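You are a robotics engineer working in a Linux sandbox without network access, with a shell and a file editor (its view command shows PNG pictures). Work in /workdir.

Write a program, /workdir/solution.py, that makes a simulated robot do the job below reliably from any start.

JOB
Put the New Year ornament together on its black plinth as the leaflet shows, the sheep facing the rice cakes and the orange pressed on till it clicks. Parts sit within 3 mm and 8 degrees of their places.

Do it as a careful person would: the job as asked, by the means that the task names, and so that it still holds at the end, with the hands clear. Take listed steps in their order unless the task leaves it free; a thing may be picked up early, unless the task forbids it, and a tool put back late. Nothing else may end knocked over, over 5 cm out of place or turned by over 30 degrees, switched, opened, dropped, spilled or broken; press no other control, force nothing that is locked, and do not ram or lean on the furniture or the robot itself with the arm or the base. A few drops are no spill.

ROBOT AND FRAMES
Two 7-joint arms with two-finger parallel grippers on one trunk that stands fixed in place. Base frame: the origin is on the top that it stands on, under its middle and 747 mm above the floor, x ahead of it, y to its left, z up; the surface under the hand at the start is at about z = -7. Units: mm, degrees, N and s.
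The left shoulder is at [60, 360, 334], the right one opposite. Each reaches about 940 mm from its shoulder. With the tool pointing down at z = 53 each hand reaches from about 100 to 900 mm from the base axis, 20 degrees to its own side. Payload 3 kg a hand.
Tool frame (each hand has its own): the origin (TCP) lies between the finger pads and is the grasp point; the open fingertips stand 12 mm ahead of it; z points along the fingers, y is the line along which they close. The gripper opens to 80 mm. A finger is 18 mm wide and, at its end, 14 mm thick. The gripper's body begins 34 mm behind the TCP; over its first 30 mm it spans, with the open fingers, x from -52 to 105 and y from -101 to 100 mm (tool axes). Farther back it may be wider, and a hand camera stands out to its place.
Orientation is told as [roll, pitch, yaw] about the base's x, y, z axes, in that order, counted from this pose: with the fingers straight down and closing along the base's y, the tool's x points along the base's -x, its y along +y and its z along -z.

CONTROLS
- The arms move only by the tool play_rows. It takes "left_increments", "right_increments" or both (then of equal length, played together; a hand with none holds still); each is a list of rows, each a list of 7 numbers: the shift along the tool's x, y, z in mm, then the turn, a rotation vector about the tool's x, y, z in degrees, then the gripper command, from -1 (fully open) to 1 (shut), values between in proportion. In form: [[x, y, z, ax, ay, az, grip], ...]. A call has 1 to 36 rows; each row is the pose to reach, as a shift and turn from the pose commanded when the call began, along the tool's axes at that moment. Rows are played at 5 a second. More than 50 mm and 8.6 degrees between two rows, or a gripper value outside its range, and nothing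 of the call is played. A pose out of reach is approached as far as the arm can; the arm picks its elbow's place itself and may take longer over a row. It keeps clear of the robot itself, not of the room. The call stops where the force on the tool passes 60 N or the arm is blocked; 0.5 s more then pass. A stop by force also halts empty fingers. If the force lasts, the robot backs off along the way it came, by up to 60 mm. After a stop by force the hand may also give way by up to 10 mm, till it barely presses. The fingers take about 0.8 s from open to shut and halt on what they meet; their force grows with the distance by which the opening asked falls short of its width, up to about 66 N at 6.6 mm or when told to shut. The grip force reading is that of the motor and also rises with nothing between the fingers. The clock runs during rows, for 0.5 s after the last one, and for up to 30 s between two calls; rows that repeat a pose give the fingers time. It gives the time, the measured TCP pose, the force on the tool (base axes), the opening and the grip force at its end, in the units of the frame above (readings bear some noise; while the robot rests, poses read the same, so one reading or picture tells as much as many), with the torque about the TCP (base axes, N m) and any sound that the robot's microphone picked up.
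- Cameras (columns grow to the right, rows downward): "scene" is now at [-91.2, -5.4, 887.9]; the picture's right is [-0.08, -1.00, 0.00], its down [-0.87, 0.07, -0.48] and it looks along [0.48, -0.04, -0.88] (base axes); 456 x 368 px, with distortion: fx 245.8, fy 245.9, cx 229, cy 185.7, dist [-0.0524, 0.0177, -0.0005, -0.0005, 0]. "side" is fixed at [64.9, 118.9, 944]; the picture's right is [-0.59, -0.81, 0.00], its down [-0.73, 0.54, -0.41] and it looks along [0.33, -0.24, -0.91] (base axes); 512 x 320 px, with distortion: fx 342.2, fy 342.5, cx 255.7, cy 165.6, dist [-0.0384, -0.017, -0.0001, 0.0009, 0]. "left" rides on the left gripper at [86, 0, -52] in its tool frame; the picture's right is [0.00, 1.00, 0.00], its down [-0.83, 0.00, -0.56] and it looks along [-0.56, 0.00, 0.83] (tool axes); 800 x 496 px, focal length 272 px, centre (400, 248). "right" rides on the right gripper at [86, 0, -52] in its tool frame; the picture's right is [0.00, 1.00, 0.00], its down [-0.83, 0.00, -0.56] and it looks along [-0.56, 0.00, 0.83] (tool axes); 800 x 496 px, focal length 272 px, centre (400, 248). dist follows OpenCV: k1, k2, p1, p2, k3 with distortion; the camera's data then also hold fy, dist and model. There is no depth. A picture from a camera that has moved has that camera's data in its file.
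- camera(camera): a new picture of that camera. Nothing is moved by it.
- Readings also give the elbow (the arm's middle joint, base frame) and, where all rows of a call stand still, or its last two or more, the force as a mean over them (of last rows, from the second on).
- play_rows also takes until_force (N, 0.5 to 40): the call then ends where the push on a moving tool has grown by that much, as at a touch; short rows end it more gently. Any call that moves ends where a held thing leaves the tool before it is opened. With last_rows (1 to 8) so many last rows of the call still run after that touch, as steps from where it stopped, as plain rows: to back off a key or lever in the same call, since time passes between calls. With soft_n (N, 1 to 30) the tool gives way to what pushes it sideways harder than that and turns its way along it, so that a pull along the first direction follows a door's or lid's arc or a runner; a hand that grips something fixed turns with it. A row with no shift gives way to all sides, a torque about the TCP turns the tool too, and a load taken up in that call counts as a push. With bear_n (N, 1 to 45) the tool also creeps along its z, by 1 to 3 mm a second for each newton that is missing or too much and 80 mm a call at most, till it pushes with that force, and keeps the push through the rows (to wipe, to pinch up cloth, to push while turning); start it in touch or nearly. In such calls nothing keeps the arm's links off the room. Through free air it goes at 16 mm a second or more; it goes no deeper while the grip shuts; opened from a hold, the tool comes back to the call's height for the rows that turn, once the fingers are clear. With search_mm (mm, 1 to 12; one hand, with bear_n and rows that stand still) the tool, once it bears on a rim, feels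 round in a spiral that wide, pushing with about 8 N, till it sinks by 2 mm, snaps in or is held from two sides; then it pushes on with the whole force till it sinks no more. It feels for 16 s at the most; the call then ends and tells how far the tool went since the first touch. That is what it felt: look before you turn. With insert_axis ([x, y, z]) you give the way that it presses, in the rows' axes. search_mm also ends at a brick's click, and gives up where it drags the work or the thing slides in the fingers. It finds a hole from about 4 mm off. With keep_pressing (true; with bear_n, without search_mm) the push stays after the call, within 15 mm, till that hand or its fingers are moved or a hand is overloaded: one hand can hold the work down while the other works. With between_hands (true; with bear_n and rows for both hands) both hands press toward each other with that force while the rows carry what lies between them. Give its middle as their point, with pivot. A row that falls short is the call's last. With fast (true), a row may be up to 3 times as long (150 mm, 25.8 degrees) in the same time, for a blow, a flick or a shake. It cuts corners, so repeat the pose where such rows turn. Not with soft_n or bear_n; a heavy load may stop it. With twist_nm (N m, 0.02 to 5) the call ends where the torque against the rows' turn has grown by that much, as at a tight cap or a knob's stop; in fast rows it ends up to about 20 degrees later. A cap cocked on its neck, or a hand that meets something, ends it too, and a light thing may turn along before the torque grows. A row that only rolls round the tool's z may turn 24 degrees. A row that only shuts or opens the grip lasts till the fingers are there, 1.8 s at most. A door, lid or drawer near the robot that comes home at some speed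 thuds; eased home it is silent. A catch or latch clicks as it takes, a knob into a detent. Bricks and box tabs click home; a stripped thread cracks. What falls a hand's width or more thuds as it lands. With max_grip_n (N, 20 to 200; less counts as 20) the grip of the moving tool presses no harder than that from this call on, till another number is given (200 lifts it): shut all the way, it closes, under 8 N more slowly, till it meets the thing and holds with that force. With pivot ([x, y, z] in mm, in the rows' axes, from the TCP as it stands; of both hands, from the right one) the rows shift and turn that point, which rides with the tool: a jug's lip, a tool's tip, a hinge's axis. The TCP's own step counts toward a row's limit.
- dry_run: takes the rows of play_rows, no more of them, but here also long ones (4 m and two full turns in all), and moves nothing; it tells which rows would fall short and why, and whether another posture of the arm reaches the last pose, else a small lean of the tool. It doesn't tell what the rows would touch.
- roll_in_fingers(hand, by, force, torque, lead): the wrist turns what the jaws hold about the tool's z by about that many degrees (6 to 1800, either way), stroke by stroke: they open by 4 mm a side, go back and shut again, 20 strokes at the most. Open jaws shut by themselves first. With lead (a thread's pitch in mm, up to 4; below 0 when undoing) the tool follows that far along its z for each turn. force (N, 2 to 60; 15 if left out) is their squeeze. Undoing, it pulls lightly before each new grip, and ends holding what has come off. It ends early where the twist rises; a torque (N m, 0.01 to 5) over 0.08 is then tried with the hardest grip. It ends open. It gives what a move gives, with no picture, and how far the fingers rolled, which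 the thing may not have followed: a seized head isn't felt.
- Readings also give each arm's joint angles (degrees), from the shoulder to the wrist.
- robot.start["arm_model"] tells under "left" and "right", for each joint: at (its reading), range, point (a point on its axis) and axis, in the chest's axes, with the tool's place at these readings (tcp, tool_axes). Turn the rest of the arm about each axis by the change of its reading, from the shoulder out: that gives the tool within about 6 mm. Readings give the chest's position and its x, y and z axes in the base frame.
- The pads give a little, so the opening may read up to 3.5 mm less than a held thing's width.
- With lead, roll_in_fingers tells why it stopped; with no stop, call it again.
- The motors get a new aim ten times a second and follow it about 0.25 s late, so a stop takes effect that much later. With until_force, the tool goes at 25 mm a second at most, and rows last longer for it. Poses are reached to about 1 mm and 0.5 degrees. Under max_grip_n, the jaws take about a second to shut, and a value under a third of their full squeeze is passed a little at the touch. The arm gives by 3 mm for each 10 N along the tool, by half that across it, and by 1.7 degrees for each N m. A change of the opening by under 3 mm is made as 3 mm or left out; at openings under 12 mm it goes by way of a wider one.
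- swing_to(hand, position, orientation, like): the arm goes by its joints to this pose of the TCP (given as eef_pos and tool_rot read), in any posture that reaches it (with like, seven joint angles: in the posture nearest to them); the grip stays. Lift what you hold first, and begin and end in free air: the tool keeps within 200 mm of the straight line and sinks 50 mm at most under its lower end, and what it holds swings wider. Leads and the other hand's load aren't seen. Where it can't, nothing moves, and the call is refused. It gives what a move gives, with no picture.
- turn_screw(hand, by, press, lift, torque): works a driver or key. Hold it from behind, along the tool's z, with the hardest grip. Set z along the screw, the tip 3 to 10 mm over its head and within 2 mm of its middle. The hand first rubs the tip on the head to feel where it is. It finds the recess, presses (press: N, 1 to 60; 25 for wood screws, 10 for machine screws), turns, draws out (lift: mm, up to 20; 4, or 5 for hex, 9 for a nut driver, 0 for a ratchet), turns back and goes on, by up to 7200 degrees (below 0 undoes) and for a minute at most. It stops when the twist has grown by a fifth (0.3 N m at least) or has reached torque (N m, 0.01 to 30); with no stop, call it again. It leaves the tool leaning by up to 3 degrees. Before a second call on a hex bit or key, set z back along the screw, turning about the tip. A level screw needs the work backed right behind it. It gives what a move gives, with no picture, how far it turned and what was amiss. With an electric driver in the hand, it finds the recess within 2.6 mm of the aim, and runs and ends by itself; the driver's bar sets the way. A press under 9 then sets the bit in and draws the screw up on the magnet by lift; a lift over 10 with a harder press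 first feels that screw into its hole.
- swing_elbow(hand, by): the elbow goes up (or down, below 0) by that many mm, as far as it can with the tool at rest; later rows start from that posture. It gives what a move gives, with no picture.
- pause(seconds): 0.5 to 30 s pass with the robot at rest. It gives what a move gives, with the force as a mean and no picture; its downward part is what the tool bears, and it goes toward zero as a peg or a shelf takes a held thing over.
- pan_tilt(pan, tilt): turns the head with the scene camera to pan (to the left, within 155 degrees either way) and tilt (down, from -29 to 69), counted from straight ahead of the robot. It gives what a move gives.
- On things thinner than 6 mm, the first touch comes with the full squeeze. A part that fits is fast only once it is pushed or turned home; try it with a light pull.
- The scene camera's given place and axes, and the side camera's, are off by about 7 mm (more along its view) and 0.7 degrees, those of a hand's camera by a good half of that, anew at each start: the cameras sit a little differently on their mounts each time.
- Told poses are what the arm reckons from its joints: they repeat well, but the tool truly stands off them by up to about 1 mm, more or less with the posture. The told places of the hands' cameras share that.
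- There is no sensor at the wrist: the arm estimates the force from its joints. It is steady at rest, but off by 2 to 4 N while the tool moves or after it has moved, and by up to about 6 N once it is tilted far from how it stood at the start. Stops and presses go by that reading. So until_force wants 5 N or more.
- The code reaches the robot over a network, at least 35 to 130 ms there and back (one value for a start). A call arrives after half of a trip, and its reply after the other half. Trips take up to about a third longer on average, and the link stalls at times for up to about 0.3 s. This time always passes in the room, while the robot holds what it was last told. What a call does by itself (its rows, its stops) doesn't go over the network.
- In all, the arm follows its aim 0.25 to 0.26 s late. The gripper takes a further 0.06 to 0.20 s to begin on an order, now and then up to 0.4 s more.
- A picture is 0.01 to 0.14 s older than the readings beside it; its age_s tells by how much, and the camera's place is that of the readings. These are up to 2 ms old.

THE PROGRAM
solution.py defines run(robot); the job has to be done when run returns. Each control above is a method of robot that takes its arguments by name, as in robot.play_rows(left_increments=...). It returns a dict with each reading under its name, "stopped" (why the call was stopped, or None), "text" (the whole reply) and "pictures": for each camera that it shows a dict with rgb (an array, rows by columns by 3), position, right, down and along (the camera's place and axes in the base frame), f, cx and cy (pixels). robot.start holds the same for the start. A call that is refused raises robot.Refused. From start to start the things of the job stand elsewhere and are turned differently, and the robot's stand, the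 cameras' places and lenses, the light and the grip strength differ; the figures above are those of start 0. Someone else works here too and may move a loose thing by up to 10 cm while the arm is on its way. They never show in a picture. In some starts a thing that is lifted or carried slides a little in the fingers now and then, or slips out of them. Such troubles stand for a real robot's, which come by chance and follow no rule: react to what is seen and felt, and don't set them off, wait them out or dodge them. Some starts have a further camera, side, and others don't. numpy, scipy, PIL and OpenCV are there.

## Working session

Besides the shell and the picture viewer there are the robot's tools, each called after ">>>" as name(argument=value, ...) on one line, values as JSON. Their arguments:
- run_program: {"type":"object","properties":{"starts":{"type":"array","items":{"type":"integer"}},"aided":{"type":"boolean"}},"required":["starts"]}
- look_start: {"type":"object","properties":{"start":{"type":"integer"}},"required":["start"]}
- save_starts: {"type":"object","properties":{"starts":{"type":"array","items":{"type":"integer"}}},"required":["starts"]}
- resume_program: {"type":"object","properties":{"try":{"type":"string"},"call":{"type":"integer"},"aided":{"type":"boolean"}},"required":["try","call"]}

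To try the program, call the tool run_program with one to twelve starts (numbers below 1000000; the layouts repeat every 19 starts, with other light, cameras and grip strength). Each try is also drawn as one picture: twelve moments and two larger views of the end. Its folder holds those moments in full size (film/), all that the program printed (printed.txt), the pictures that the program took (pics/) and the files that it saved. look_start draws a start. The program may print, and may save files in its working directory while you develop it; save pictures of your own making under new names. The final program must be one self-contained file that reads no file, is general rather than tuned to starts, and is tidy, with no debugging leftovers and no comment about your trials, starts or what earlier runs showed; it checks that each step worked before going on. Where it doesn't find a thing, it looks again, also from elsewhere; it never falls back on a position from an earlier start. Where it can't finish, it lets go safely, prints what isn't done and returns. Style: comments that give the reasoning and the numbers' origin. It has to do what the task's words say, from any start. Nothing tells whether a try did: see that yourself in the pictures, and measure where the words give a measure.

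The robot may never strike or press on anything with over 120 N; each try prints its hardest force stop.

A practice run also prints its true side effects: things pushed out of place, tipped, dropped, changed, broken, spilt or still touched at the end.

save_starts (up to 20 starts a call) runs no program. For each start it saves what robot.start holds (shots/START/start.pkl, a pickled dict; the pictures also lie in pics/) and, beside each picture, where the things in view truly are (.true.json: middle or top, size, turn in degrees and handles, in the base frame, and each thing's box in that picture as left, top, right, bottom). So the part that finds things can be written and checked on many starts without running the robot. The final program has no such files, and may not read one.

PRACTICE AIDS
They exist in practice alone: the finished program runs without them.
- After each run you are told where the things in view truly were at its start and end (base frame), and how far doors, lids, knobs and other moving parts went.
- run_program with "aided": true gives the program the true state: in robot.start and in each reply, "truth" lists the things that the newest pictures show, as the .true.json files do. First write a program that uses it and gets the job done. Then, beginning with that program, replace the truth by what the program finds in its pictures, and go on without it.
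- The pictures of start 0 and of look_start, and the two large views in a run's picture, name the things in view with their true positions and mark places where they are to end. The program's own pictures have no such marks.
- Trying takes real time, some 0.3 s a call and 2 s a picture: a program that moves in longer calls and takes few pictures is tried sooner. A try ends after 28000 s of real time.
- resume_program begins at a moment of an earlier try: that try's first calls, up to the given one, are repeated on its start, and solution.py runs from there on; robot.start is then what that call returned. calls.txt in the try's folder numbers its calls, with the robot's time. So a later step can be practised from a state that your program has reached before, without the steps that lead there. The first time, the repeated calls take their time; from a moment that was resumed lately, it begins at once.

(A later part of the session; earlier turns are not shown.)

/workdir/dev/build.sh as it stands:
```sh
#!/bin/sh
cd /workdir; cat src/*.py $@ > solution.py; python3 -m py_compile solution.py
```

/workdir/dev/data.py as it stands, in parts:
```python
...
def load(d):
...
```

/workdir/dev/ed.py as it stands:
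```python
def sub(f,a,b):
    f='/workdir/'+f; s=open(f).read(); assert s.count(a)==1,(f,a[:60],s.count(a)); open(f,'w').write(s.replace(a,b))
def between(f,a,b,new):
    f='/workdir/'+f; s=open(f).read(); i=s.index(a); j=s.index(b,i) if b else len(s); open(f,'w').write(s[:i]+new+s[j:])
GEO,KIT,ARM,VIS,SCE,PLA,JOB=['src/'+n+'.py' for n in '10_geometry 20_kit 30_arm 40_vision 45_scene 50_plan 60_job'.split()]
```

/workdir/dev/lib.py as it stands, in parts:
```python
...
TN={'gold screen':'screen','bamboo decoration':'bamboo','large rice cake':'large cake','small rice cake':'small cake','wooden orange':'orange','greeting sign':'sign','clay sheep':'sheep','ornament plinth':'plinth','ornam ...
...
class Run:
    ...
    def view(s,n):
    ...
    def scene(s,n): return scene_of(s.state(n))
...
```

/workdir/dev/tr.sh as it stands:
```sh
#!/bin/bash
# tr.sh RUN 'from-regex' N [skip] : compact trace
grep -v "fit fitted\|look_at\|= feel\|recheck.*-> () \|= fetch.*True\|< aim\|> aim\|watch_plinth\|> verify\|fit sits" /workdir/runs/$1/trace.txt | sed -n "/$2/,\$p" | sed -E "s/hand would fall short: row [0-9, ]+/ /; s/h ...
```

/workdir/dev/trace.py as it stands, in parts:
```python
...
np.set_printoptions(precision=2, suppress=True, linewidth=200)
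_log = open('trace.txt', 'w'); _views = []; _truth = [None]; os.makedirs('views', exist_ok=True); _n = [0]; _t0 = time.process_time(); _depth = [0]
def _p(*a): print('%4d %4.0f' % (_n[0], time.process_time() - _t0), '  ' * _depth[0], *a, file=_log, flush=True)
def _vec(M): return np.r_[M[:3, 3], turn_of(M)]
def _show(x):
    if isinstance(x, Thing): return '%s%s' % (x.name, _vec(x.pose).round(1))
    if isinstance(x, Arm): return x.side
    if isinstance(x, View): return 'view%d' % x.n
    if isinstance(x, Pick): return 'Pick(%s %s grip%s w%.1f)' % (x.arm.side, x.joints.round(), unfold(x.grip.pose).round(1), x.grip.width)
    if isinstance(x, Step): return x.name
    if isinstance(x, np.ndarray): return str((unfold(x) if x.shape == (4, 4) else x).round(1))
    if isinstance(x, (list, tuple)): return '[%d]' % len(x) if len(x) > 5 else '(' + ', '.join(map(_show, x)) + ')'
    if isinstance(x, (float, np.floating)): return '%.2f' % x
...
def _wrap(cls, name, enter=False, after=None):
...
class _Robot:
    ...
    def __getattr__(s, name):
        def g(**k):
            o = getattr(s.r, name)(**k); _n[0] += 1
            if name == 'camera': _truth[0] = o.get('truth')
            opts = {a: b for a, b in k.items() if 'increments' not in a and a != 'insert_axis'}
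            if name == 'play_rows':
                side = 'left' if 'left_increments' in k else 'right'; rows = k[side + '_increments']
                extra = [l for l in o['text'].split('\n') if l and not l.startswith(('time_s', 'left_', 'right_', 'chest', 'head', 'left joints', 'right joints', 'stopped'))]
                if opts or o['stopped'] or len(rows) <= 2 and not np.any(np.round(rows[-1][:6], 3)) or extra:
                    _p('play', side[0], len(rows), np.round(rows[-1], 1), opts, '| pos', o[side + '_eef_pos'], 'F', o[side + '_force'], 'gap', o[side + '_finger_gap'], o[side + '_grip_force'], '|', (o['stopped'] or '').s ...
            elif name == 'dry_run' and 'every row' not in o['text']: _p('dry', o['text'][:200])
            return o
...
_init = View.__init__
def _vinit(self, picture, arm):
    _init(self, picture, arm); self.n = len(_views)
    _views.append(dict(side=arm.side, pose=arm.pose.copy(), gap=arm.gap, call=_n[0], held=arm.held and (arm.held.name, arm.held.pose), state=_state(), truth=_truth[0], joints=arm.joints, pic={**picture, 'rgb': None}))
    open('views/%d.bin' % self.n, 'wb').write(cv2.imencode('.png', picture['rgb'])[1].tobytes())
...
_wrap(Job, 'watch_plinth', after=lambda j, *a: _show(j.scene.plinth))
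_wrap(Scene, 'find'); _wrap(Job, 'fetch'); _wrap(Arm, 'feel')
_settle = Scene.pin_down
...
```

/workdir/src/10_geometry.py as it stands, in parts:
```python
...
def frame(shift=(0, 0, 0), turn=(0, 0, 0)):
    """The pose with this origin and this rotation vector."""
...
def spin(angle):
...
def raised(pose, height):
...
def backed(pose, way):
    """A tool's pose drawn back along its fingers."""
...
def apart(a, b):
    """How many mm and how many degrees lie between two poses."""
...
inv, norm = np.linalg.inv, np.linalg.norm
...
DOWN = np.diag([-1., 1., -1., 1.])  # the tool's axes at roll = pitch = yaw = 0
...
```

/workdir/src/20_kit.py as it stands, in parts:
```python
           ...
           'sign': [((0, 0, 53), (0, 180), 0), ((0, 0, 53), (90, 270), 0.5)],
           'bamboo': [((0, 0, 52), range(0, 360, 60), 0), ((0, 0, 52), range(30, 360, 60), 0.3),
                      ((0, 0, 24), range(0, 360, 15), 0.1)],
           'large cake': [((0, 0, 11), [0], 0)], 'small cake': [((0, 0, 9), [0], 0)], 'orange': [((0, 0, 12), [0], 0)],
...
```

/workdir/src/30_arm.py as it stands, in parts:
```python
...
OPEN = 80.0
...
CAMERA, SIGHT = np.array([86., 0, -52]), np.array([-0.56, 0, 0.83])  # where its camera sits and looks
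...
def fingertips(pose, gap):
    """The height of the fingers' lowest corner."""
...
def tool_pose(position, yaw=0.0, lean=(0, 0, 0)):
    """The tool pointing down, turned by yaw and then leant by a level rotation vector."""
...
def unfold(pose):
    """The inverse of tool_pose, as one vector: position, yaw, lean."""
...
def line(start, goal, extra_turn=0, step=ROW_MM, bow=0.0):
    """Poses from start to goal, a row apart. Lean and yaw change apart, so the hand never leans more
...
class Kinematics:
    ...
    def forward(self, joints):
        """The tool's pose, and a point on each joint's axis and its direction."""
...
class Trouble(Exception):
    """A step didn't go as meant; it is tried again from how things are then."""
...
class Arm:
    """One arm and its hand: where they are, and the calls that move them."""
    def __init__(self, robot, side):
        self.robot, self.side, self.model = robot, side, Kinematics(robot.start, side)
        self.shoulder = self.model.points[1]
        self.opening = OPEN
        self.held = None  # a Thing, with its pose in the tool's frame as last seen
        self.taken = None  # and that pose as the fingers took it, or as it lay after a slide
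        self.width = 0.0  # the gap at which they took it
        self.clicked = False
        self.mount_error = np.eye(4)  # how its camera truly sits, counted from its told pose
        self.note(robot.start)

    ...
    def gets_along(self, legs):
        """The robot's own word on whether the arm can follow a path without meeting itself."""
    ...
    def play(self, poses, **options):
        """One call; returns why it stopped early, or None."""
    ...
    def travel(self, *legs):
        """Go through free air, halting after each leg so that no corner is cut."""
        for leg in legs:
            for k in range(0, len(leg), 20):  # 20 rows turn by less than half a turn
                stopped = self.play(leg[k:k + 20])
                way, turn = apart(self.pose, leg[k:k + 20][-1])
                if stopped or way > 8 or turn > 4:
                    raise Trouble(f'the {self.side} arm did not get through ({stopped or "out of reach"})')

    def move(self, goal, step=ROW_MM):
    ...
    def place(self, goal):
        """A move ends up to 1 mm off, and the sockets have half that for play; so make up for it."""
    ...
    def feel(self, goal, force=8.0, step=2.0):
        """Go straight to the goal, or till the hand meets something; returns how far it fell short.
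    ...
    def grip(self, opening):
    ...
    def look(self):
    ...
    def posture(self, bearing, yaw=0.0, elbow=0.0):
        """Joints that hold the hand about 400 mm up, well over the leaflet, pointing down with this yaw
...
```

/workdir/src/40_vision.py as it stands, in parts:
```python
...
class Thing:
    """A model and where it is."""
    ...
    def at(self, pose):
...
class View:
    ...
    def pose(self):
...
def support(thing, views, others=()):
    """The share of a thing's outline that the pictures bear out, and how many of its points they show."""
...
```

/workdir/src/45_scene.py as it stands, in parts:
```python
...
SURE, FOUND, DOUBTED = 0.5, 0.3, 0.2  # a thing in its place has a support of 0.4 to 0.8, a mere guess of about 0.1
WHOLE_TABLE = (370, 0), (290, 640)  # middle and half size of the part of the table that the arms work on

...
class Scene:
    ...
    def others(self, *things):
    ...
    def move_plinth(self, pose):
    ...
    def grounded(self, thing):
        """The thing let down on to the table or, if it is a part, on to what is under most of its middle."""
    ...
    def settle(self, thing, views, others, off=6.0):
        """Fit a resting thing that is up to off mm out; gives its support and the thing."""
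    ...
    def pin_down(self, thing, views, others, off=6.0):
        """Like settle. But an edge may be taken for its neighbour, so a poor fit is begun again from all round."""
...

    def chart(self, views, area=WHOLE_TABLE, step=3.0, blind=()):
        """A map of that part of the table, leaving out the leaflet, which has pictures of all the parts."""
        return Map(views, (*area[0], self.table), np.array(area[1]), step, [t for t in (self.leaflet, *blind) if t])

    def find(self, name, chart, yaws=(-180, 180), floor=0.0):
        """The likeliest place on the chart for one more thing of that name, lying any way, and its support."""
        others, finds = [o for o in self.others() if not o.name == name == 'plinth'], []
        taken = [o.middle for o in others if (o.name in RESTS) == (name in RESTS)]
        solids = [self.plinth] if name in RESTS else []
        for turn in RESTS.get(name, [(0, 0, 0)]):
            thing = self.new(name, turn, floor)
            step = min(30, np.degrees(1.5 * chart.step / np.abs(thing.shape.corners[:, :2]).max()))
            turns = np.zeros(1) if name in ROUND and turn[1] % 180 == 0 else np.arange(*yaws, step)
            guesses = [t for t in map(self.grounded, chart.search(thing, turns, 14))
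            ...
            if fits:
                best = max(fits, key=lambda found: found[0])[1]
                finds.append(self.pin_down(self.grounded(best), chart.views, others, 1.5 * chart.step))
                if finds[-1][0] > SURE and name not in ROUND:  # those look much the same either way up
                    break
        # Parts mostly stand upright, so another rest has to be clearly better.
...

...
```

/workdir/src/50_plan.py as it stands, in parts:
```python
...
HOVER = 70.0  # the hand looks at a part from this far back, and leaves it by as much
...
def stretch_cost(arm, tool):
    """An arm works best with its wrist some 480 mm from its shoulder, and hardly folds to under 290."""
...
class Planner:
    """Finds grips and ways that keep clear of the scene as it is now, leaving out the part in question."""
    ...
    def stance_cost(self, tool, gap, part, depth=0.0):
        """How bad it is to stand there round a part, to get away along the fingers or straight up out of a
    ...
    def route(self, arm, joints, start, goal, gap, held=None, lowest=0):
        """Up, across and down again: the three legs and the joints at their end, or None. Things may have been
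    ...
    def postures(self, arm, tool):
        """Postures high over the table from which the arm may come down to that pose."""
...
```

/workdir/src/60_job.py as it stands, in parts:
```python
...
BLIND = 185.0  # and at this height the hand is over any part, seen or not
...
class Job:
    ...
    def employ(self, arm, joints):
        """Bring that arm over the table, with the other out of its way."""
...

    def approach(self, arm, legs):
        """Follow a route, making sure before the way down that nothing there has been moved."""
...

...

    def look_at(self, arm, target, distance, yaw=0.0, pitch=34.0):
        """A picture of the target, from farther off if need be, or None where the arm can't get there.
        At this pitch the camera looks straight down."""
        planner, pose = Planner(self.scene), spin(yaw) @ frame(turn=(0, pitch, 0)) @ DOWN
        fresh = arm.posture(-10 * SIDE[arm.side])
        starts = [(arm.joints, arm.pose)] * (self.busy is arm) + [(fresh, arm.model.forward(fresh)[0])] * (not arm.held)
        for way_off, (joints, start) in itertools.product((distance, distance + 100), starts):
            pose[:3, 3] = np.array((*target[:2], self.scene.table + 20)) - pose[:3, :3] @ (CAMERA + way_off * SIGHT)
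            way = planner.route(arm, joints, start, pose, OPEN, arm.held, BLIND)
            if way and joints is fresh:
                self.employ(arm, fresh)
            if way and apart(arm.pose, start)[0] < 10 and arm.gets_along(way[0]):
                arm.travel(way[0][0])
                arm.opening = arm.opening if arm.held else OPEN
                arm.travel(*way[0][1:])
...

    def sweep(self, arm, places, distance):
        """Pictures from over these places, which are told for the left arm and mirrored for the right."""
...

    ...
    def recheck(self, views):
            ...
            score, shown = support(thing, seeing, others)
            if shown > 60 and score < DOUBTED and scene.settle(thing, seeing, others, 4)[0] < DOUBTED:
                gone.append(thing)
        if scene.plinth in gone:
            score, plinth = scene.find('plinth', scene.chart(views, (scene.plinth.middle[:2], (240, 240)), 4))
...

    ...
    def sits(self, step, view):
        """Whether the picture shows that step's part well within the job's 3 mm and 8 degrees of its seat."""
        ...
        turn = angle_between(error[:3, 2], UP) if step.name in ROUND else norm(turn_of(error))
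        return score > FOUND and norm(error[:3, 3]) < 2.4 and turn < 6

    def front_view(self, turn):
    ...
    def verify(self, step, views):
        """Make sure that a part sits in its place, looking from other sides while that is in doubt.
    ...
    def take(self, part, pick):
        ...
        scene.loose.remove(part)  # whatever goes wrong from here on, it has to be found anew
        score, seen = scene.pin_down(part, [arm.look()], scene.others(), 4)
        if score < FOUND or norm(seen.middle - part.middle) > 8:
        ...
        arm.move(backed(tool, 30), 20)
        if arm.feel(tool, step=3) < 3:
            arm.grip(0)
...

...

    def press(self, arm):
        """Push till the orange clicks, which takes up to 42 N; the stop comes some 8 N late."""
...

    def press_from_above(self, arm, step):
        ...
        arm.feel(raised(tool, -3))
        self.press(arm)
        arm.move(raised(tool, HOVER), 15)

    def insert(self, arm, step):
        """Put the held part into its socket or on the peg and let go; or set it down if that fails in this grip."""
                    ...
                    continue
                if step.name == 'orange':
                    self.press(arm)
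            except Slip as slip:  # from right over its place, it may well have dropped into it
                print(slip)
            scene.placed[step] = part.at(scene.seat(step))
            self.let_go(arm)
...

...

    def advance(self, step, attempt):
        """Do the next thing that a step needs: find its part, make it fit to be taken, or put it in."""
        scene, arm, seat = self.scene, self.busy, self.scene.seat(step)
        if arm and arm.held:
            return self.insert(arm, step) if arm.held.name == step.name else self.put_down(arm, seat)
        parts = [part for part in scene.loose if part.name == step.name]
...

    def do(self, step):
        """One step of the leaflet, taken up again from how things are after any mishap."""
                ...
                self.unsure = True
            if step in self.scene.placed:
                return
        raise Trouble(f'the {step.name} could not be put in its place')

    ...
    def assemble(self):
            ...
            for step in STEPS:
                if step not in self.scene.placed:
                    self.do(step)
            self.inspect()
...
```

```bash
cd /workdir; W=420 dev/tr.sh 012_start4 'survey' 200 | grep -i "bamboo" | head -24; echo;  W=420 dev/tr.sh 012_start5 'survey' 200 | grep -i "bamboo" | head -14
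```

```text
 76 22 = find bamboo map -> (0.59, bamboo[ 315.1 -358.7 4.6 -0.1 -0.1 -34 ]) 
 76 27 = find bamboo map -> (0.44, bamboo[297.5 304.3 -2.4 0.2 0 169 ]) 
 76 36 < survey -> None scale 0.947 table -2.4 plinth[317.4 0.9 -2.4 0 0 164.1] sign tray[382.3 190 -1.1 0.8 0.4 -98.4] screen tray[ 298.8 -316.7 -0.9 0.8 -0.6 -86.6] sign[ 426.3 145.3 2.6 0.6 0.4 -100.4] screen[ 362.3 -329.7 4.1 0.5 -0.1 -86.5] bamboo[ 315.1 -358.7 4.6 -0.1 -0.1 -34 ] bamboo[297.5 304.3 -2.4 0.2 0 169 ] large cake[334.7 158.5 3.1 0.1 -0.1 -0.7] small cake[ 249.2 -276.2 3.7 0 -0.1 -4.3] orange[506.7 
 105 38 > do bamboo
 109 42 > take bamboo[ 315.1 -358.7 4.6 -0.1 -0.1 -34 ] Pick(right [ 24 -30 0 137 0 73 -62.] grip[ -4.4 4.8 55.6 120 -39 -22.5 0 ] w18.4)
 113 42 settle bamboo (view26) 0.56 [-0.83 0.17 0 0.12 0.06 0.7 ]
 118 43 > insert right bamboo
 136 44 = sits bamboo view31 -> True 
 136 44 > do bamboo
 136 51 = fetch bamboo[297.5 304.3 -2.4 0.2 0 169 ] ((0, [234.9 -0.7 16.2 -15.6 0 0 0 ])) -> False 
 141 83 > take bamboo[297.5 304.3 -2.4 0.2 0 169 ] Pick(right [ 70 -30 0 137 0 73 81.] grip[ 0 1.4 52.2 180 0 0 0 ] w18.4)
 145 83 settle bamboo (view33) 0.49 [-0.82 0.3 0 0.02 0.05 -1.49]
 166 85 > take bamboo[392 220 5 0 0 164.4] Pick(right [ 62 -30 0 137 0 73 -42.] grip[ -0.6 -1.8 54 -60 13 7.5 0 ] w18.4)
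 170 86 settle bamboo (view38) 0.42 [ 0 -0.24 -0.16 -0.05 0.02 0.64]
 175 86 > insert right bamboo
 192 87 = sits bamboo view43 -> True 

 78 22 = find bamboo map -> (0.56, bamboo[ 419 -359.8 5.4 -0.1 0.2 94.7]) 
 78 27 = find bamboo map -> (0.41, bamboo[ 258.5 98.9 -0.2 -0.2 0.3 -122.3]) 
 78 36 < survey -> None scale 0.979 table -0.9 plinth[289.8 -68.2 -0.9 0 0 -36.5] sign tray[263.3 223.4 -0.6 0.1 0.2 -74.9] screen tray[ 400.6 -309.3 -0.4 0 -0.2 -73.2] sign[321 198.3 4.6 0.2 0.1 -75.1] screen[ 467.1 -309.1 4.8 -0.1 -0.1 -73.1] bamboo[ 419 -359.8 5.4 -0.1 0.2 94.7] bamboo[ 258.5 98.9 -0.2 -0.2 0.3 -122.3] large cake[231 174.2 5.2 -0.1 0.2 1.3] small cake[ 341 -280.9 4.8 0 0 2.5] orange[370 302.2 -0.8
 107 37 > do bamboo
 111 38 > take bamboo[ 419 -359.8 5.4 -0.1 0.2 94.7] Pick(right [ -2 -30 0 137 0 73 23.] grip[ 0.6 -1.9 55.8 -120 13 -7.5 0 ] w19.0)
 115 39 settle bamboo (view26) 0.62 [ 0.01 -0.6 -0.18 -0.12 0.08 0.29]
 120 39 > insert right bamboo
 138 40 = sits bamboo view31 -> True 
 138 40 > do bamboo
 143 42 > take bamboo[ 258.5 98.9 -0.2 -0.2 0.3 -122.3] Pick(right [ 67 -30 0 137 0 73 -171.] grip[ 1.3 1.5 55.8 0 0 15 0 ] w19.0)
 147 42 settle bamboo (view33) 0.41 [ 0.22 0.41 -0.04 0.01 0.02 -0.13]
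 152 43 > insert right bamboo
 168 46 = sits bamboo view38 -> True 
 335 72 = sits bamboo view74 -> True 
```

```bash
cd /workdir; sed -i "s/'stopped'))\]/'stopped', 'stops so'))]/" dev/trace.py; dev/tr.sh 012_start4 'do large' 30 | sed "s/\['stops so far.*//"; export OMP_NUM_THREADS=1 OPENBLAS_NUM_THREADS=1; python dev/slides.py 012_start4 012_start5 012_start8 012_start10
```

```text
 192 87 > do large cake
 194 90 play r 1 [ 2.5 0.1 -9 0 0 0 0.3] {} | pos [232.1, 18.9, 149.5] F [-0.7, 1.0, -1.1] gap 27.8 0.2 | 
 195 90 play r 7 [ 137.2 -74.7 -186.2 0.5 -15.5 0 0.3] {} | pos [326.7, -41.3, 364.8] F [-1.6, 1.6, -0.1] gap 27.8 0.0 | 
 197 90 > take large cake[ 334.7 158.5 3.1 0.2 0.1 -135.7] Pick(right [ 63 -30 0 137 0 73 -161.] grip[ 2.8 0 21 0 0 15 0 ] w53.0)
 198 90 play r 8 [165.8 -49.4 260 -0.1 15 0.2 -0.7] {} | pos [319.8, 142.6, 149.1] F [1.2, -0.2, -0.4] gap 66.7 0.0 | 
 200 90 play r 2 [-14.1 -0.9 55.7 0.1 0.5 -0.2 -0.7] {} | pos [319.9, 143.8, 91.7] F [0.7, -0.7, 0.3] gap 66.7 0.1 | 
 201 90 settle large cake (view45) 0.66 [ 0.88 0.92 -0.3 -0.01 -0.02 0.24]
 202 90 play r 3 [-1.5 0.8 40 0.1 -0.3 -0.4 -0.7] {} | pos [327.2, 149.2, 51.8] F [0.1, 0.5, 0.3] gap 66.7 0.1 | 
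 203 90 play r 10 [ 0.4 -0.4 29.2 0 -0.1 0 -0.7] uf8.0 | pos [332.6, 154.8, 24.1] F [-0.2, -1.3, 1.6] gap 66.7 0.0 | 
 204 90 play r 2 [0 0 0 0 0 0 1.] {} | pos [332.5, 154.8, 24.1] F [-0.1, -1.3, 1.7] gap 51.1 51.6 | 
 205 90 play r 4 [ 7.9 0 -28.9 0 0 0 1 ] {} | pos [332.4, 155.0, 54.4] F [1.2, 0.3, -0.5] gap 51.1 51.2 | 
 206 90 = watch_held right view46 -> 0.76 [ 3.39 -0.29 21.1 -0.08 -0.04 15.36 0 ]
 206 90 > insert right large cake
 208 90 play r 3 [ 27.4 0 -100.2 0 0 0 1 ] {} | pos [333.0, 155.9, 158.4] F [-0.8, 1.3, -0.6] gap 50.8 51.0 | 
 209 90 play r 19 [-103.8 90.9 -27.5 -31.4 0.3 116.4 1 ] {} | pos [320.4, 15.7, 157.7] F [-0.2, 1.7, -1.2] gap 50.8 50.6 | 
 211 90 play r 1 [-4.1 -0.2 15.2 -0.1 0.2 0.2 1 ] {} | pos [320.6, 15.8, 142.0] F [-1.7, 0.4, -0.1] gap 50.8 50.5 | 
 211 90 = bring right [24] -> [321.2 12.4 46.6 -75.8 0 0 0 ] 
 212 90 = watch_held right view48 -> 0.61 [ 3.39 -0.14 21.15 -0.18 -0.07 15.39 0 ]
 213 90 play r 2 [-4.8 0.8 18.4 0.1 -0.2 -0.3 1 ] {} | pos [319.8, 15.2, 123.0] F [0.5, 0.9, -0.1] gap 50.8 51.0 | 
 214 90 = watch_held right view49 -> 0.53 [ 3.04 -0.27 20.98 -0.08 -0.05 15.51 0 ]
 215 91 play r 1 [-1.2 -0.3 3.9 -0.2 0.4 0.1 1 ] {} | pos [320.8, 15.2, 119.0] F [-0.6, -0.3, 1.5] gap 50.8 51.2 | 
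 216 91 play r 1 [-0.4 0.6 0 -0.1 -0.1 0.1 1 ] {} | pos [319.7, 15.3, 119.3] F [-0.1, -0.1, 1.1] gap 50.8 51.2 | 
 217 91 play r 1 [-0.1 -0.4 0.4 0.1 0 -0.3 1 ] {} | pos [319.9, 15.9, 118.3] F [0.8, 0.0, 0.6] gap 50.8 50.5 | 
 217 91 > lower right [320.6 12.4 46.7 -75.8 0 0 0 ] 49.22 3
 218 91 play r 27 [-13.9 0 51.8 -0.1 0 0.2 1 ] uf8.0 | pos [320.2, 15.5, 67.2] F [-0.5, 1.7, 2.9] gap 50.8 51.0 | TOUCH 
 218 91 < lower -> True 
 219 91 play r 2 [ 0 0 0 0 0 0 -0.5] {} | pos [320.1, 15.5, 67.1] F [-0.4, 2.0, 2.1] gap 61.9 0.0 | 
 220 91 play r 5 [ 0 0 -70 0 0 0 -0.5] {} | pos [315.6, 33.6, 135.1] F [1.1, 1.1, -0.8] gap 61.9 0.1 | 
 221 91 = sits large cake view50 -> True 
 221 91 > do small cake
012_start8 55 orange true [0. 0. 0.] tilt 6 est [0. 0. 0. 0. 0. 0.] est tilt 0
012_start8 56 orange true [ 0.8  0.1 -0.2] tilt 5 est [0. 0. 0. 0. 0. 0.] est tilt 0
012_start8 57 orange true [0.  0.5 0.3] tilt 6 est [-0.2 -0.7 -0.3 -4.6  0.   0.1] est tilt 5
012_start8 58 orange true [0.9 0.  0.5] tilt 1 est [-0.2 -0.7 -0.3 -4.6  0.   0.1] est tilt 0
012_start8 59 orange true [ 0.2  0.5 -0.1] tilt 1 est [-0.3 -0.3 -0.4 -4.6  0.1  0.1] est tilt 0
012_start8 60 orange true [0.4 0.6 0.7] tilt 1 est - est tilt 0
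012_start10 25 bamboo true [0. 0. 0.] tilt 4 est [ 0.  0.  0.  0. -0. -0.] est tilt 4
012_start10 29 bamboo true [ 1.4 -0.4  1.1] tilt 4 est [ 0.6  0.4  0.1 -0.2  1.  -0.1] est tilt 0
012_start10 30 bamboo true [2.9 0.  1.2] tilt 12 est [ 0.6  0.4  0.1 -0.2  1.  -0.1] est tilt 0
012_start10 31 bamboo true [ 2.5  0.1 -0.1] tilt 12 est [-0.3  0.3 -1.2 -1.5 11.8 -0. ] est tilt 11
012_start10 32 bamboo true [ 2.8 -0.2  1.2] tilt 1 est [-0.3  0.3 -1.2 -1.5 11.8 -0. ] est tilt 0
012_start10 33 bamboo true [ 2.2 -0.1  0.1] tilt 1 est - est tilt 0
012_start10 36 bamboo true [0. 0. 0.] tilt 3 est [ 0.  0.  0.  0. -0.  0.] est tilt 3
012_start10 65 orange true [ 2.1 -0.4  4.3] tilt 4 est [ 0.  0. -0. -0. -0.  0.] est tilt 0
012_start10 66 orange true [1.7 0.2 4.7] tilt 4 est [ 1.  -0.   5.3  0.  -0.6  0. ] est tilt 0
012_start10 67 orange true [2.1 0.2 4.5] tilt 5 est [ 0.7 -0.2  5.3  0.  -0.9  0. ] est tilt 0
012_start10 68 orange true [1.3 0.1 4. ] tilt 5 est - est tilt 0
```

```bash
cd /workdir; grep -n "stops so far" runs/012_start4/trace.txt | head -1 | cut -c1-60; dev/tr.sh 012_start4 'take bamboo.297' 42 | sed "s/\['stops so far.*/SS/"
```

```text
112: 148   83      play r 2 [ 0.  0.  0.  0.  0. -0.  1.] {}
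 141 83 > take bamboo[297.5 304.3 -2.4 0.2 0 169 ] Pick(right [ 70 -30 0 137 0 73 81.] grip[ 0 1.4 52.2 180 0 0 0 ] w18.4)
 145 83 settle bamboo (view33) 0.49 [-0.82 0.3 0 0.02 0.05 -1.49]
 147 83 play r 11 [0 -0.4 30.8 0.1 0.3 0 0.2] uf8.0 | pos [297.5, 302.4, 49.6] F [0.8, 1.9, 1.8] gap 32.4 0.0 | 
 148 83 play r 2 [ 0 0 0 0 0 0 1.] {} | pos [297.7, 302.5, 50.7] F [0.5, -0.4, 1.3] gap 17.5 51.1 | the force on the tool passed its limit at 60 SS
 149 83 play r 4 [ 0.2 -0.1 -30 0 0 0 1 ] {} | pos [297.3, 302.7, 80.5] F [1.9, 1.7, -1.0] gap 17.5 51.2 | SS
 150 84 = watch_held right view34 -> 0.38 [ 0.35 1.31 53.05 179.99 -0.17 -0.58 0 ]
 150 84 > put_down right [234.9 -0.7 16.2 -15.6 0 0 0 ] [27]
 152 84 play r 3 [ 0.6 -0.2 -109.6 0 0 0 1 ] {} | pos [296.9, 301.9, 190.5] F [-2.2, 0.6, -0.5] gap 17.2 51.1 | SS
 153 84 play r 4 [-110.3 -60.5 -0.1 -0.3 0.3 3 1 ] {} | pos [391.1, 219.6, 189.8] F [1.5, 0.3, -1.2] gap 17.2 51.4 | SS
 155 84 play r 3 [-1.4 -0.5 89.7 -0.3 0 0 1 ] {} | pos [392.4, 219.7, 100.8] F [0.3, -0.5, 1.3] gap 17.2 50.7 | SS
 155 84 = bring right [27] -> [392 220 5 -15.6 0 0 0 ] 
 156 85 = watch_held right view36 -> 0.45 [ 0.48 1.44 53.02 179.99 -0.17 -0.64 0 ]
 157 85 play r 3 [ 0.7 -1.5 22.8 0.3 -0.1 0.1 1 ] {} | pos [391.2, 217.9, 77.2] F [0.5, -0.6, 0.4] gap 17.2 50.9 | SS
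 158 85 play r 1 [ 0.3 0.8 -0.8 0.2 -0.1 0 1 ] {} | pos [391.1, 218.7, 78.2] F [-0.2, 0.3, 0.3] gap 17.2 50.6 | SS
 158 85 > lower right [392 220 5 -15.6 0 0 0 ] 17.04 4
 159 85 play r 12 [-0.2 0.1 23.2 -0.3 0.1 0 1 ] uf8.0 | pos [391.2, 219.3, 56.3] F [-0.8, -1.2, 4.8] gap 17.2 51.2 | SS
 159 85 < lower -> True 
 160 85 play r 2 [ 0 0 0 0 0 0 0.3] {} | pos [391.0, 219.2, 55.3] F [-0.7, 1.5, 0.4] gap 28.3 0.1 | SS
 161 85 play r 5 [ 0 0 -70 0 0 0 0.3] {} | pos [391.2, 218.4, 124.9] F [0.0, 0.8, -0.4] gap 28.3 0.1 | SS
 163 85 play r 1 [ 0.3 0.1 -24.2 0 0 0 0.3] {} | pos [391.5, 217.9, 149.2] F [0.3, 0.3, 0.6] gap 28.3 0.0 | SS
 164 85 play r 7 [ -65.3 -134.6 -217.1 0.2 -0.7 -0.1 0.3] {} | pos [419.7, 69.3, 365.2] F [0.1, 0.8, 0.6] gap 28.3 0.1 | SS
 166 85 > take bamboo[392 220 5 0 0 164.4] Pick(right [ 62 -30 0 137 0 73 -42.] grip[ -0.6 -1.8 54 -60 13 7.5 0 ] w18.4)
 167 85 play r 10 [-206 -204.2 260.7 -0.1 15.1 0 0.2] {} | pos [388.8, 238.5, 147.5] F [0.0, 0.7, 1.3] gap 32.2 0.1 | SS
 169 85 play r 1 [-6.1 0 20 0.3 -0.2 -0.1 0.2] {} | pos [388.4, 239.0, 126.7] F [0.0, -0.6, 0.2] gap 32.2 0.0 | SS
 170 86 settle bamboo (view38) 0.42 [ 0 -0.24 -0.16 -0.05 0.02 0.64]
 171 86 play r 3 [-0.2 -0.2 40.1 0.3 0.2 -0.7 0.2] {} | pos [391.6, 229.6, 88.2] F [0.0, 0.4, 0.3] gap 32.2 0.0 | SS
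 172 86 play r 11 [ 0.1 0.8 30.4 -0.4 0.1 0.2 0.2] uf8.0 | pos [392.9, 221.7, 59.0] F [-1.2, -0.2, 2.5] gap 32.2 0.0 | SS
 173 86 play r 2 [ 0 0 0 0 0 0 1.] {} | pos [392.7, 222.0, 59.2] F [-1.2, 0.8, 3.0] gap 16.8 51.4 | SS
 174 86 play r 4 [ 7.9 0.2 -28.9 0 0 0 1 ] {} | pos [393.3, 221.3, 88.8] F [0.7, 1.1, -2.3] gap 16.8 51.0 | SS
 175 86 = watch_held right view39 -> 0.59 [ -0.33 -2.11 54.47 -59.63 13.82 7.51 0 ]
 175 86 > insert right bamboo
 177 86 play r 3 [ 27.1 0.3 -99.1 0 0 0 1 ] {} | pos [392.3, 220.3, 191.3] F [-0.2, -0.6, 0.0] gap 16.8 51.4 | SS
 178 86 play r 7 [165.6 207.5 45.1 -0.4 0.5 0.1 1 ] {} | pos [235.9, 1.6, 190.5] F [0.8, 0.7, -1.2] gap 16.8 51.0 | SS
 180 86 play r 3 [-22.6 -0.2 83.3 -0.3 0.3 0.2 1 ] {} | pos [236.1, 0.8, 104.6] F [-0.3, 0.7, 2.0] gap 16.8 50.9 | SS
 180 86 = bring right ((0, [234.9 -0.7 16.2 -15.6 0 0 0 ])) -> [234.9 -0.7 16.2 -15.6 0 0 0 ] 
 181 86 = watch_held right view41 -> 0.56 [ -0.27 -2.24 54.53 -59.56 13.63 7.35 0 ]
 182 87 play r 2 [-5.3 -0.2 18.4 -0.1 -0.4 0.2 1 ] {} | pos [236.1, 0.5, 86.4] F [0.3, 0.7, 1.6] gap 16.8 50.9 | SS
 183 87 play r 1 [-0.6 -0.1 0.8 0.4 0.1 -0.2 1 ] {} | pos [235.9, 1.3, 85.3] F [1.3, 0.4, 0.5] gap 16.8 51.6 | SS
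 184 87 play r 1 [ 0.5 -0.1 -0.1 -0.1 -0.1 -0.3 1 ] {} | pos [235.8, 1.2, 85.2] F [1.3, 1.4, 0.8] gap 16.8 50.8 | SS
 185 87 = watch_held right view42 -> 0.56 [ -0.23 -1.95 54.45 -59.47 13.78 7.39 0 ]
 186 87 play r 1 [-0.5 0 3.4 -0.3 0 0.1 1 ] {} | pos [236.0, 0.9, 81.5] F [1.0, 0.1, 1.8] gap 16.8 50.3 | SS
 187 87 play r 1 [ 0.1 0.1 -0.3 0.3 0.2 -0.3 1 ] {} | pos [235.9, 0.6, 81.5] F [-0.6, 0.4, 1.6] gap 16.8 51.1 | SS
```

```bash
cd /workdir; sed -n '296,301p' runs/012_start10/calls.txt | cut -c1-400; grep -n "^ 29[6-9]\|^ 30[0-3]" runs/012_start10/trace.txt | cut -c1-330; cat > /tmp/a.py <<'EOF'
exec(open('/workdir/dev/lib.py').read())
R=Run('012_start10')
for n in range(66,72): r=R.recs[n]; print(n,r['call'],r['side'],unfold(r['pose']).round(),r['joints'])
EOF
OMP_NUM_THREADS=1 python /tmp/a.py
```

```text
296 419.7 s play_rows
297 421.6 s play_rows
298 423.2 s play_rows
299 423.3 s dry_run
300 424.2 s play_rows
301 428.8 s play_rows
315: 296   66        play r 11 [ 4.9  0.  19.4 -0.  -0.  -0.   1. ] {'until_force': 40} | pos [215.3, -94.1, 100.6] F [-1.1, -4.5, 32.9] gap 27.8 39.1 |  
316: 296   66        = feel [ 213.7  -94.6   89.6 -167.2   -3.    13.8    0. ] 40 -> 11.13 
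317: 297   66      play r 2 [ 0.  0.  0.  0. -0.  0.  0.] {} | pos [215.5, -94.2, 100.6] F [0.8, 1.7, -1.6] gap 38.9 0.1 |  
318: 298   66      ! insert the right arm did not get through (out of reach)
319: 298   66  > do sign
320: 298   66    > look_round
321: 303   66      = look_at right [230.1 -31.3] -> view69 
66 285 right [ 214.  -94.  138. -167.   -3.   14.    0.] [  64.1  -13.    -8.2  165.5   13.    38.8 -147.3]
67 288 right [ 215.  -95.  124. -167.   -3.   14.    0.] [  64.8  -10.1   -8.4  165.8   14.7   35.3 -148.8]
68 293 right [ 215.  -95.  118. -167.   -3.   14.    0.] [  65.    -9.    -8.4  165.9   15.2   34.1 -149.5]
69 303 right [272. -32. 220.   0.  -0.  34.   0.] [ 43.1  -3.6   3.5 139.9  25.6  70.6  32. ]
70 306 right [ 272. -150.  221.    0.    0.   34.   -0.] [ 38.9 -16.5  -5.3 153.1  17.7  73.   24.5]
71 309 right [221. -92. 221.   0.  -0.  34.   0.] [ 44.8 -16.6   1.4 153.8  25.4  70.1  31.3]
```

```bash
cd /workdir; cat > /tmp/a.py <<'EOF'
exec(open('/workdir/dev/lib.py').read())
for d in ['012_start4','012_start5','012_start8','012_start10','011_start3','011_start6']:
    R=Run(d)
    # hover views before a bamboo is held
    for n,r in enumerate(R.recs[:-1]):
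        nx=R.recs[n+1]
        if not r['held'] and nx['held'] and nx['held'][0]=='bamboo':
            sc=R.scene(n); v=R.view(n); part=Thing('bamboo',sc.shapes['bamboo'],raised(nx['pose'],-30)@nx['held'][1])
            t=min([t for t in r['truth'] if TN.get(t['name'])=='bamboo'],key=lambda t:norm(np.array(t['centre'])-part.middle))
            part.pose=frame(part.pose[:3,3])@spin(t['yaw'])
            f=lambda vs,o:np.array([sc.settle(part.at(part.pose@spin(a)),vs,o,3)[0] for a in range(0,360,60)])
            first=[k for k in range(n) if R.recs[k]['state']['loose']][0]
            sc0=R.scene(first); o0=[t for t in sc0.others() if norm(t.middle-part.middle)>15]
            print(d,n,'hover',f([v],sc.others()),'survey',f([R.view(k) for k in range(first)],o0))
        if r['held'] and r['held'][0]=='bamboo' and not nx['held']:
            sc=R.scene(n+2); v=R.view(n+1); part=Thing('bamboo',sc.shapes['bamboo'],r['pose']@r['held'][1])
            t=min([t for t in nx['truth'] if TN.get(t['name'])=='bamboo'],key=lambda t:norm(np.array(t['centre'])-part.middle))
            p=min(sc.others(),key=lambda q:norm(q.middle-t['centre'])); part.pose=frame(p.pose[:3,3])@spin(t['yaw'])
            print('     after',np.array([sc.settle(part.at(part.pose@spin(a)),[v],sc.others(p),3)[0] for a in range(0,360,60)]))
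EOF
OMP_NUM_THREADS=1 python /tmp/a.py
```

```text
012_start4 26 hover [0.59 0.37 0.39 0.34 0.42 0.34] survey [0.65 0.47 0.47 0.43 0.45 0.45]
     after [0.61 0.38 0.44 0.38 0.46 0.38]
012_start4 33 hover [0.68 0.45 0.52 0.51 0.49 0.44] survey [0.55 0.39 0.41 0.39 0.43 0.45]
     after [0.04 0.04 0.04 0.04 0.03 0.03]
012_start4 38 hover [0.62 0.39 0.44 0.41 0.43 0.42] survey [0.01 0.01 0.01 0.01 0.01 0.01]
     after [0.65 0.42 0.45 0.4  0.44 0.41]
012_start5 26 hover [0.62 0.39 0.47 0.4  0.44 0.44] survey [0.57 0.41 0.45 0.39 0.48 0.46]
     after [0.56 0.36 0.4  0.38 0.39 0.41]
012_start5 33 hover [0.57 0.37 0.41 0.38 0.41 0.43] survey [0.43 0.36 0.4  0.36 0.4  0.36]
     after [0.59 0.38 0.42 0.39 0.41 0.44]
012_start8 26 hover [0.56 0.37 0.42 0.37 0.4  0.4 ] survey [0.48 0.35 0.41 0.35 0.39 0.38]
     after [0.53 0.36 0.41 0.34 0.39 0.39]
012_start8 33 hover [0.53 0.43 0.44 0.56 0.45 0.43] survey [0.55 0.39 0.43 0.45 0.42 0.4 ]
     after [0.56 0.42 0.43 0.55 0.46 0.4 ]
012_start10 24 hover [0.64 0.44 0.49 0.45 0.49 0.45] survey [0.65 0.52 0.54 0.46 0.51 0.48]
     after [0.67 0.46 0.51 0.57 0.49 0.45]
012_start10 35 hover [0.62 0.41 0.48 0.42 0.49 0.44] survey [0.55 0.39 0.41 0.37 0.42 0.42]
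     after [0.63 0.4  0.45 0.41 0.46 0.44]
012_start10 42 hover [0.52 0.36 0.38 0.35 0.38 0.35] survey [0.02 0.02 0.02 0.02 0.02 0.02]
     after [0.48 0.32 0.33 0.3  0.34 0.29]
011_start3 26 hover [0.59 0.39 0.45 0.41 0.44 0.44] survey [0.6  0.51 0.51 0.5  0.51 0.5 ]
     after [0.54 0.33 0.37 0.33 0.37 0.35]
011_start3 33 hover [0.56 0.42 0.39 0.37 0.4  0.37] survey [0.5  0.36 0.41 0.39 0.42 0.36]
     after [0.45 0.33 0.35 0.31 0.35 0.32]
011_start6 26 hover [0.62 0.37 0.44 0.41 0.44 0.39] survey [0.55 0.41 0.43 0.39 0.39 0.38]
     after [0.5  0.33 0.39 0.35 0.39 0.35]
011_start6 33 hover [0.59 0.38 0.43 0.37 0.42 0.39] survey [0.61 0.44 0.48 0.45 0.51 0.5 ]
     after [0.61 0.38 0.45 0.39 0.43 0.4 ]
```

```bash
cd /workdir; cat > /tmp/e6.py <<'EOF'
exec(open('/workdir/dev/ed.py').read())
sub(KIT,'''           'bamboo': [((0, 0, 52), range(0, 360, 60), 0), ((0, 0, 52), range(30, 360, 60), 0.3),
                      ((0, 0, 24), range(0, 360, 15), 0.1)],''','''           'bamboo': [((0, 0, 52), (60, 90, 120, 240, 270, 300), 0), ((0, 0, 52), (30, 150, 210, 330), 0.3),
                      ((0, 0, 52), (0, 180), 1), ((0, 0, 24), range(0, 360, 15), 0.1)],''')
sub(ARM,'''                stopped = self.play(leg[k:k + 20])
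                way, turn = apart(self.pose, leg[k:k + 20][-1])
                if stopped or way > 8 or turn > 4:
''','''                end, stopped = leg[k:k + 20][-1], self.play(leg[k:k + 20])
                if not stopped and 3 < apart(self.pose, end)[0] < 20:  # the arm springs back after a push
                    stopped = self.play(line(self.pose, end))
                way, turn = apart(self.pose, end)
                if stopped or way > 8 or turn > 4:
''')
sub(SCE,'''    def chart(self''','''    def best_turn(self, thing, views, others):
        """Like settle. A bamboo's pot is round and its canes look much alike, so all its turns are compared."""
        turns = range(0, 360, 60) if thing.name == 'bamboo' else [0]
        return max((self.settle(thing.at(thing.pose @ spin(a)), views, others, 3) for a in turns), key=lambda found: found[0])

    def chart(self''')
sub(SCE,'''                finds.append(self.pin_down(self.grounded(best), chart.views, others, 1.5 * chart.step))
''','''                best = self.pin_down(self.grounded(best), chart.views, others, 1.5 * chart.step)[1]
                finds.append(self.best_turn(best, chart.views, others))
''')
sub(SCE,'''WHOLE_TABLE =''','''CLEARLY = 0.08  # by chance, one fit may be this much better than another
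WHOLE_TABLE =''')
sub(JOB,'''    def approach(self''','''    def way_to(self, arm, goal, lowest=0.0):
        """The legs of a way to that pose, or None. An empty hand may first swing to a fresh posture."""
        planner = Planner(self.scene)
        for joints in [None] * (self.busy is arm) + ([] if arm.held else list(planner.postures(arm, goal))):
            if joints is not None:
                if not planner.route(arm, joints, arm.model.forward(joints)[0], goal, OPEN, None, lowest):
                    continue
                self.employ(arm, joints)
            way = planner.route(arm, arm.joints, arm.pose, goal, OPEN, arm.held, lowest)
            if way and arm.gets_along(way[0]):
                return way[0]

    def approach(self''')
between(JOB,"    def look_at(","    def sweep(",'''    def look_at(self, arm, target, distance, yaw=0.0, pitch=34.0):
        """A picture of the target, from farther off if need be, or None where the arm can't get there.
        At this pitch the camera looks straight down."""
        pose = spin(yaw) @ frame(turn=(0, pitch, 0)) @ DOWN
        for way in distance, distance + 100:
            pose[:3, 3] = np.array((*target[:2], self.scene.table + 20)) - pose[:3, :3] @ (CAMERA + way * SIGHT)
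            legs = self.way_to(arm, pose, BLIND)
            if legs:
                arm.travel(legs[0])
                arm.opening = arm.opening if arm.held else OPEN
                arm.travel(*legs[1:])
                return arm.look()

''')
sub(JOB,'''            if shown > 60 and score < DOUBTED and scene.settle(thing, seeing, others, 4)[0] < DOUBTED:
                gone.append(thing)
''','''            if shown > 60 and score < DOUBTED:
                score, seen = scene.pin_down(thing, seeing, others)
                if score > SURE:
                    scene.move_plinth(seen.pose) if thing is scene.plinth else setattr(thing, 'pose', seen.pose)
                elif score < FOUND:
                    gone.append(thing)
''')
sub(JOB,'''        return score > FOUND and norm(error[:3, 3]) < 2.4 and turn < 6
''','''        if step.name == 'bamboo' and scene.best_turn(seen, [view], scene.others(part))[0] > score + CLEARLY:
            return False
        return score > FOUND and norm(error[:3, 3]) < 2.4 and turn < 6
''')
between(JOB,"        score, seen = scene.pin_down(part, [arm.look()]","        if arm.feel(tool, step=3)",'''        views = []
        for way in 30, 25:
            views.append(arm.look())
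            score, seen = scene.pin_down(part, views, scene.others(), 4)
            if min(score, support(seen, views[-1:], scene.others())[0] + 0.1) < FOUND or norm(seen.middle - part.middle) > 8:
                raise Trouble(f'the {part.name} is not where it was')
            if scene.best_turn(seen, views, scene.others())[0] > score + CLEARLY:
                raise Trouble(f'the {part.name} is turned another way than it seemed')
            tool = seen.pose @ grip.pose
            arm.move(backed(tool, way), 20)
''')
between(JOB,"    def press(self","    def insert(",'''    def press(self, arm, forces):
        """Push down with each of these forces till the orange clicks; the stop comes some 8 N late."""
        for force in forces:
            if not arm.clicked:
                arm.feel(raised(arm.pose, -5 - 0.4 * force), force)  # the arm gives by 0.3 mm a newton
        self.clicked = arm.clicked

    def press_from_above(self, step):
        """The click takes up to 42 N, which is more than a grip passes on; so push with the shut fingertips."""
        scene, part = self.scene, self.scene.placed[step]
        planner, height = Planner(scene, part), part.shape.corners[:, 2].max()
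        stances = [tool_pose((0, 0, height + 12), yaw) for yaw in range(0, 360, 30)]
        options = [(planner.stance_cost(part.pose @ stance, 0, part) + stretch_cost(arm, part.pose @ stance), arm, stance)
                   for arm in self.arms for stance in stances]
        for _, arm, stance in sorted((option for option in options if option[0] < np.inf), key=lambda option: option[0]):
            legs = self.way_to(arm, raised(part.pose @ stance, 40))
            if legs:
                self.approach(arm, legs)
                if not self.sits(step, arm.look()):
                    self.verify(step, [])
                    continue
                arm.clicked = False
                arm.grip(0)
                arm.place(raised(part.pose @ stance, 8))
                arm.feel(raised(part.pose @ stance, -4))
                self.press(arm, (25, 40, 40))
                arm.move(raised(arm.pose, HOVER), 15)
                arm.grip(OPEN)
                return self.verify(step, [arm.look()])

''')
sub(JOB,"                    self.press(arm)\n","                    self.press(arm, [22])\n")
sub(JOB,'''            if step.name == 'orange':
                if not arm.clicked and self.sits(step, arm.look()):
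                    self.press_from_above(arm, step)
                self.clicked = arm.clicked
''','')
sub(JOB,'''        if arm and arm.held:
            return self.insert(arm, step) if''','''        if step in scene.placed:
            self.presses += 1
            return self.press_from_above(step)
        if arm and arm.held:
            return self.insert(arm, step) if''')
sub(JOB,'''            if step in self.scene.placed:
                return
        raise''','''            if self.is_done(step):
                return
        raise''')
sub(JOB,"                if step not in self.scene.placed:\n                    self.do(step)","                if not self.is_done(step):\n                    self.do(step)")
sub(JOB,'''    def advance(self''','''    def is_done(self, step):
        return step in self.scene.placed and (step.name != 'orange' or self.clicked or self.presses >= 3)

    def advance(self''')
sub(JOB,'''find its part, make it fit to be taken, or put it in."""''','''find its part, make it fit to be taken, put it in, or press it home."""''')
sub(JOB,'''        self.clicked = False

    # ---- getting''','''        self.clicked, self.presses = False, 0  # whether the orange has clicked, and how often it was pushed from above

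    # ---- getting''')
s=open('/workdir/dev/trace.py').read()
s=s.replace("_wrap(Job, 'fetch'); ","_wrap(Job, 'fetch'); _wrap(Job, 'way_to'); ")
s=s.replace("def _vinit(","""_play = Arm.play
def _pl(self, poses, **o):
    r = _play(self, poses, **o); w, t = apart(self.pose, poses[-1])
    if not o and (w > 3 or t > 2): _p('MISS', self.side, _vec(inv(poses[-1]) @ self.pose).round(1), self.joints)
    return r
Arm.play = _pl
def _vinit(""")
open('/workdir/dev/trace.py','w').write(s)
EOF
python /tmp/e6.py; sed -i 's/look_at\\|/look_at\\|= way_to.*-> (\\|/' dev/tr.sh; python - <<'EOF'
import pickle
st=pickle.load(open('/workdir/shots/0/start.pkl','rb')); print(st['arm_model']['right']['range'])
EOF
```

```text
[[-164.0, 164.0], [-99.0, 99.0], [-164.0, 164.0], [6.0, 174.0], [-164.0, 164.0], [-33.0, 179.0], [-209.0, 119.0]]
```

```bash
cd /workdir; dev/build.sh dev/trace.py; python -m pyflakes solution.py 2>&1 | head
```

```text
python3.13: No module named pyflakes
```

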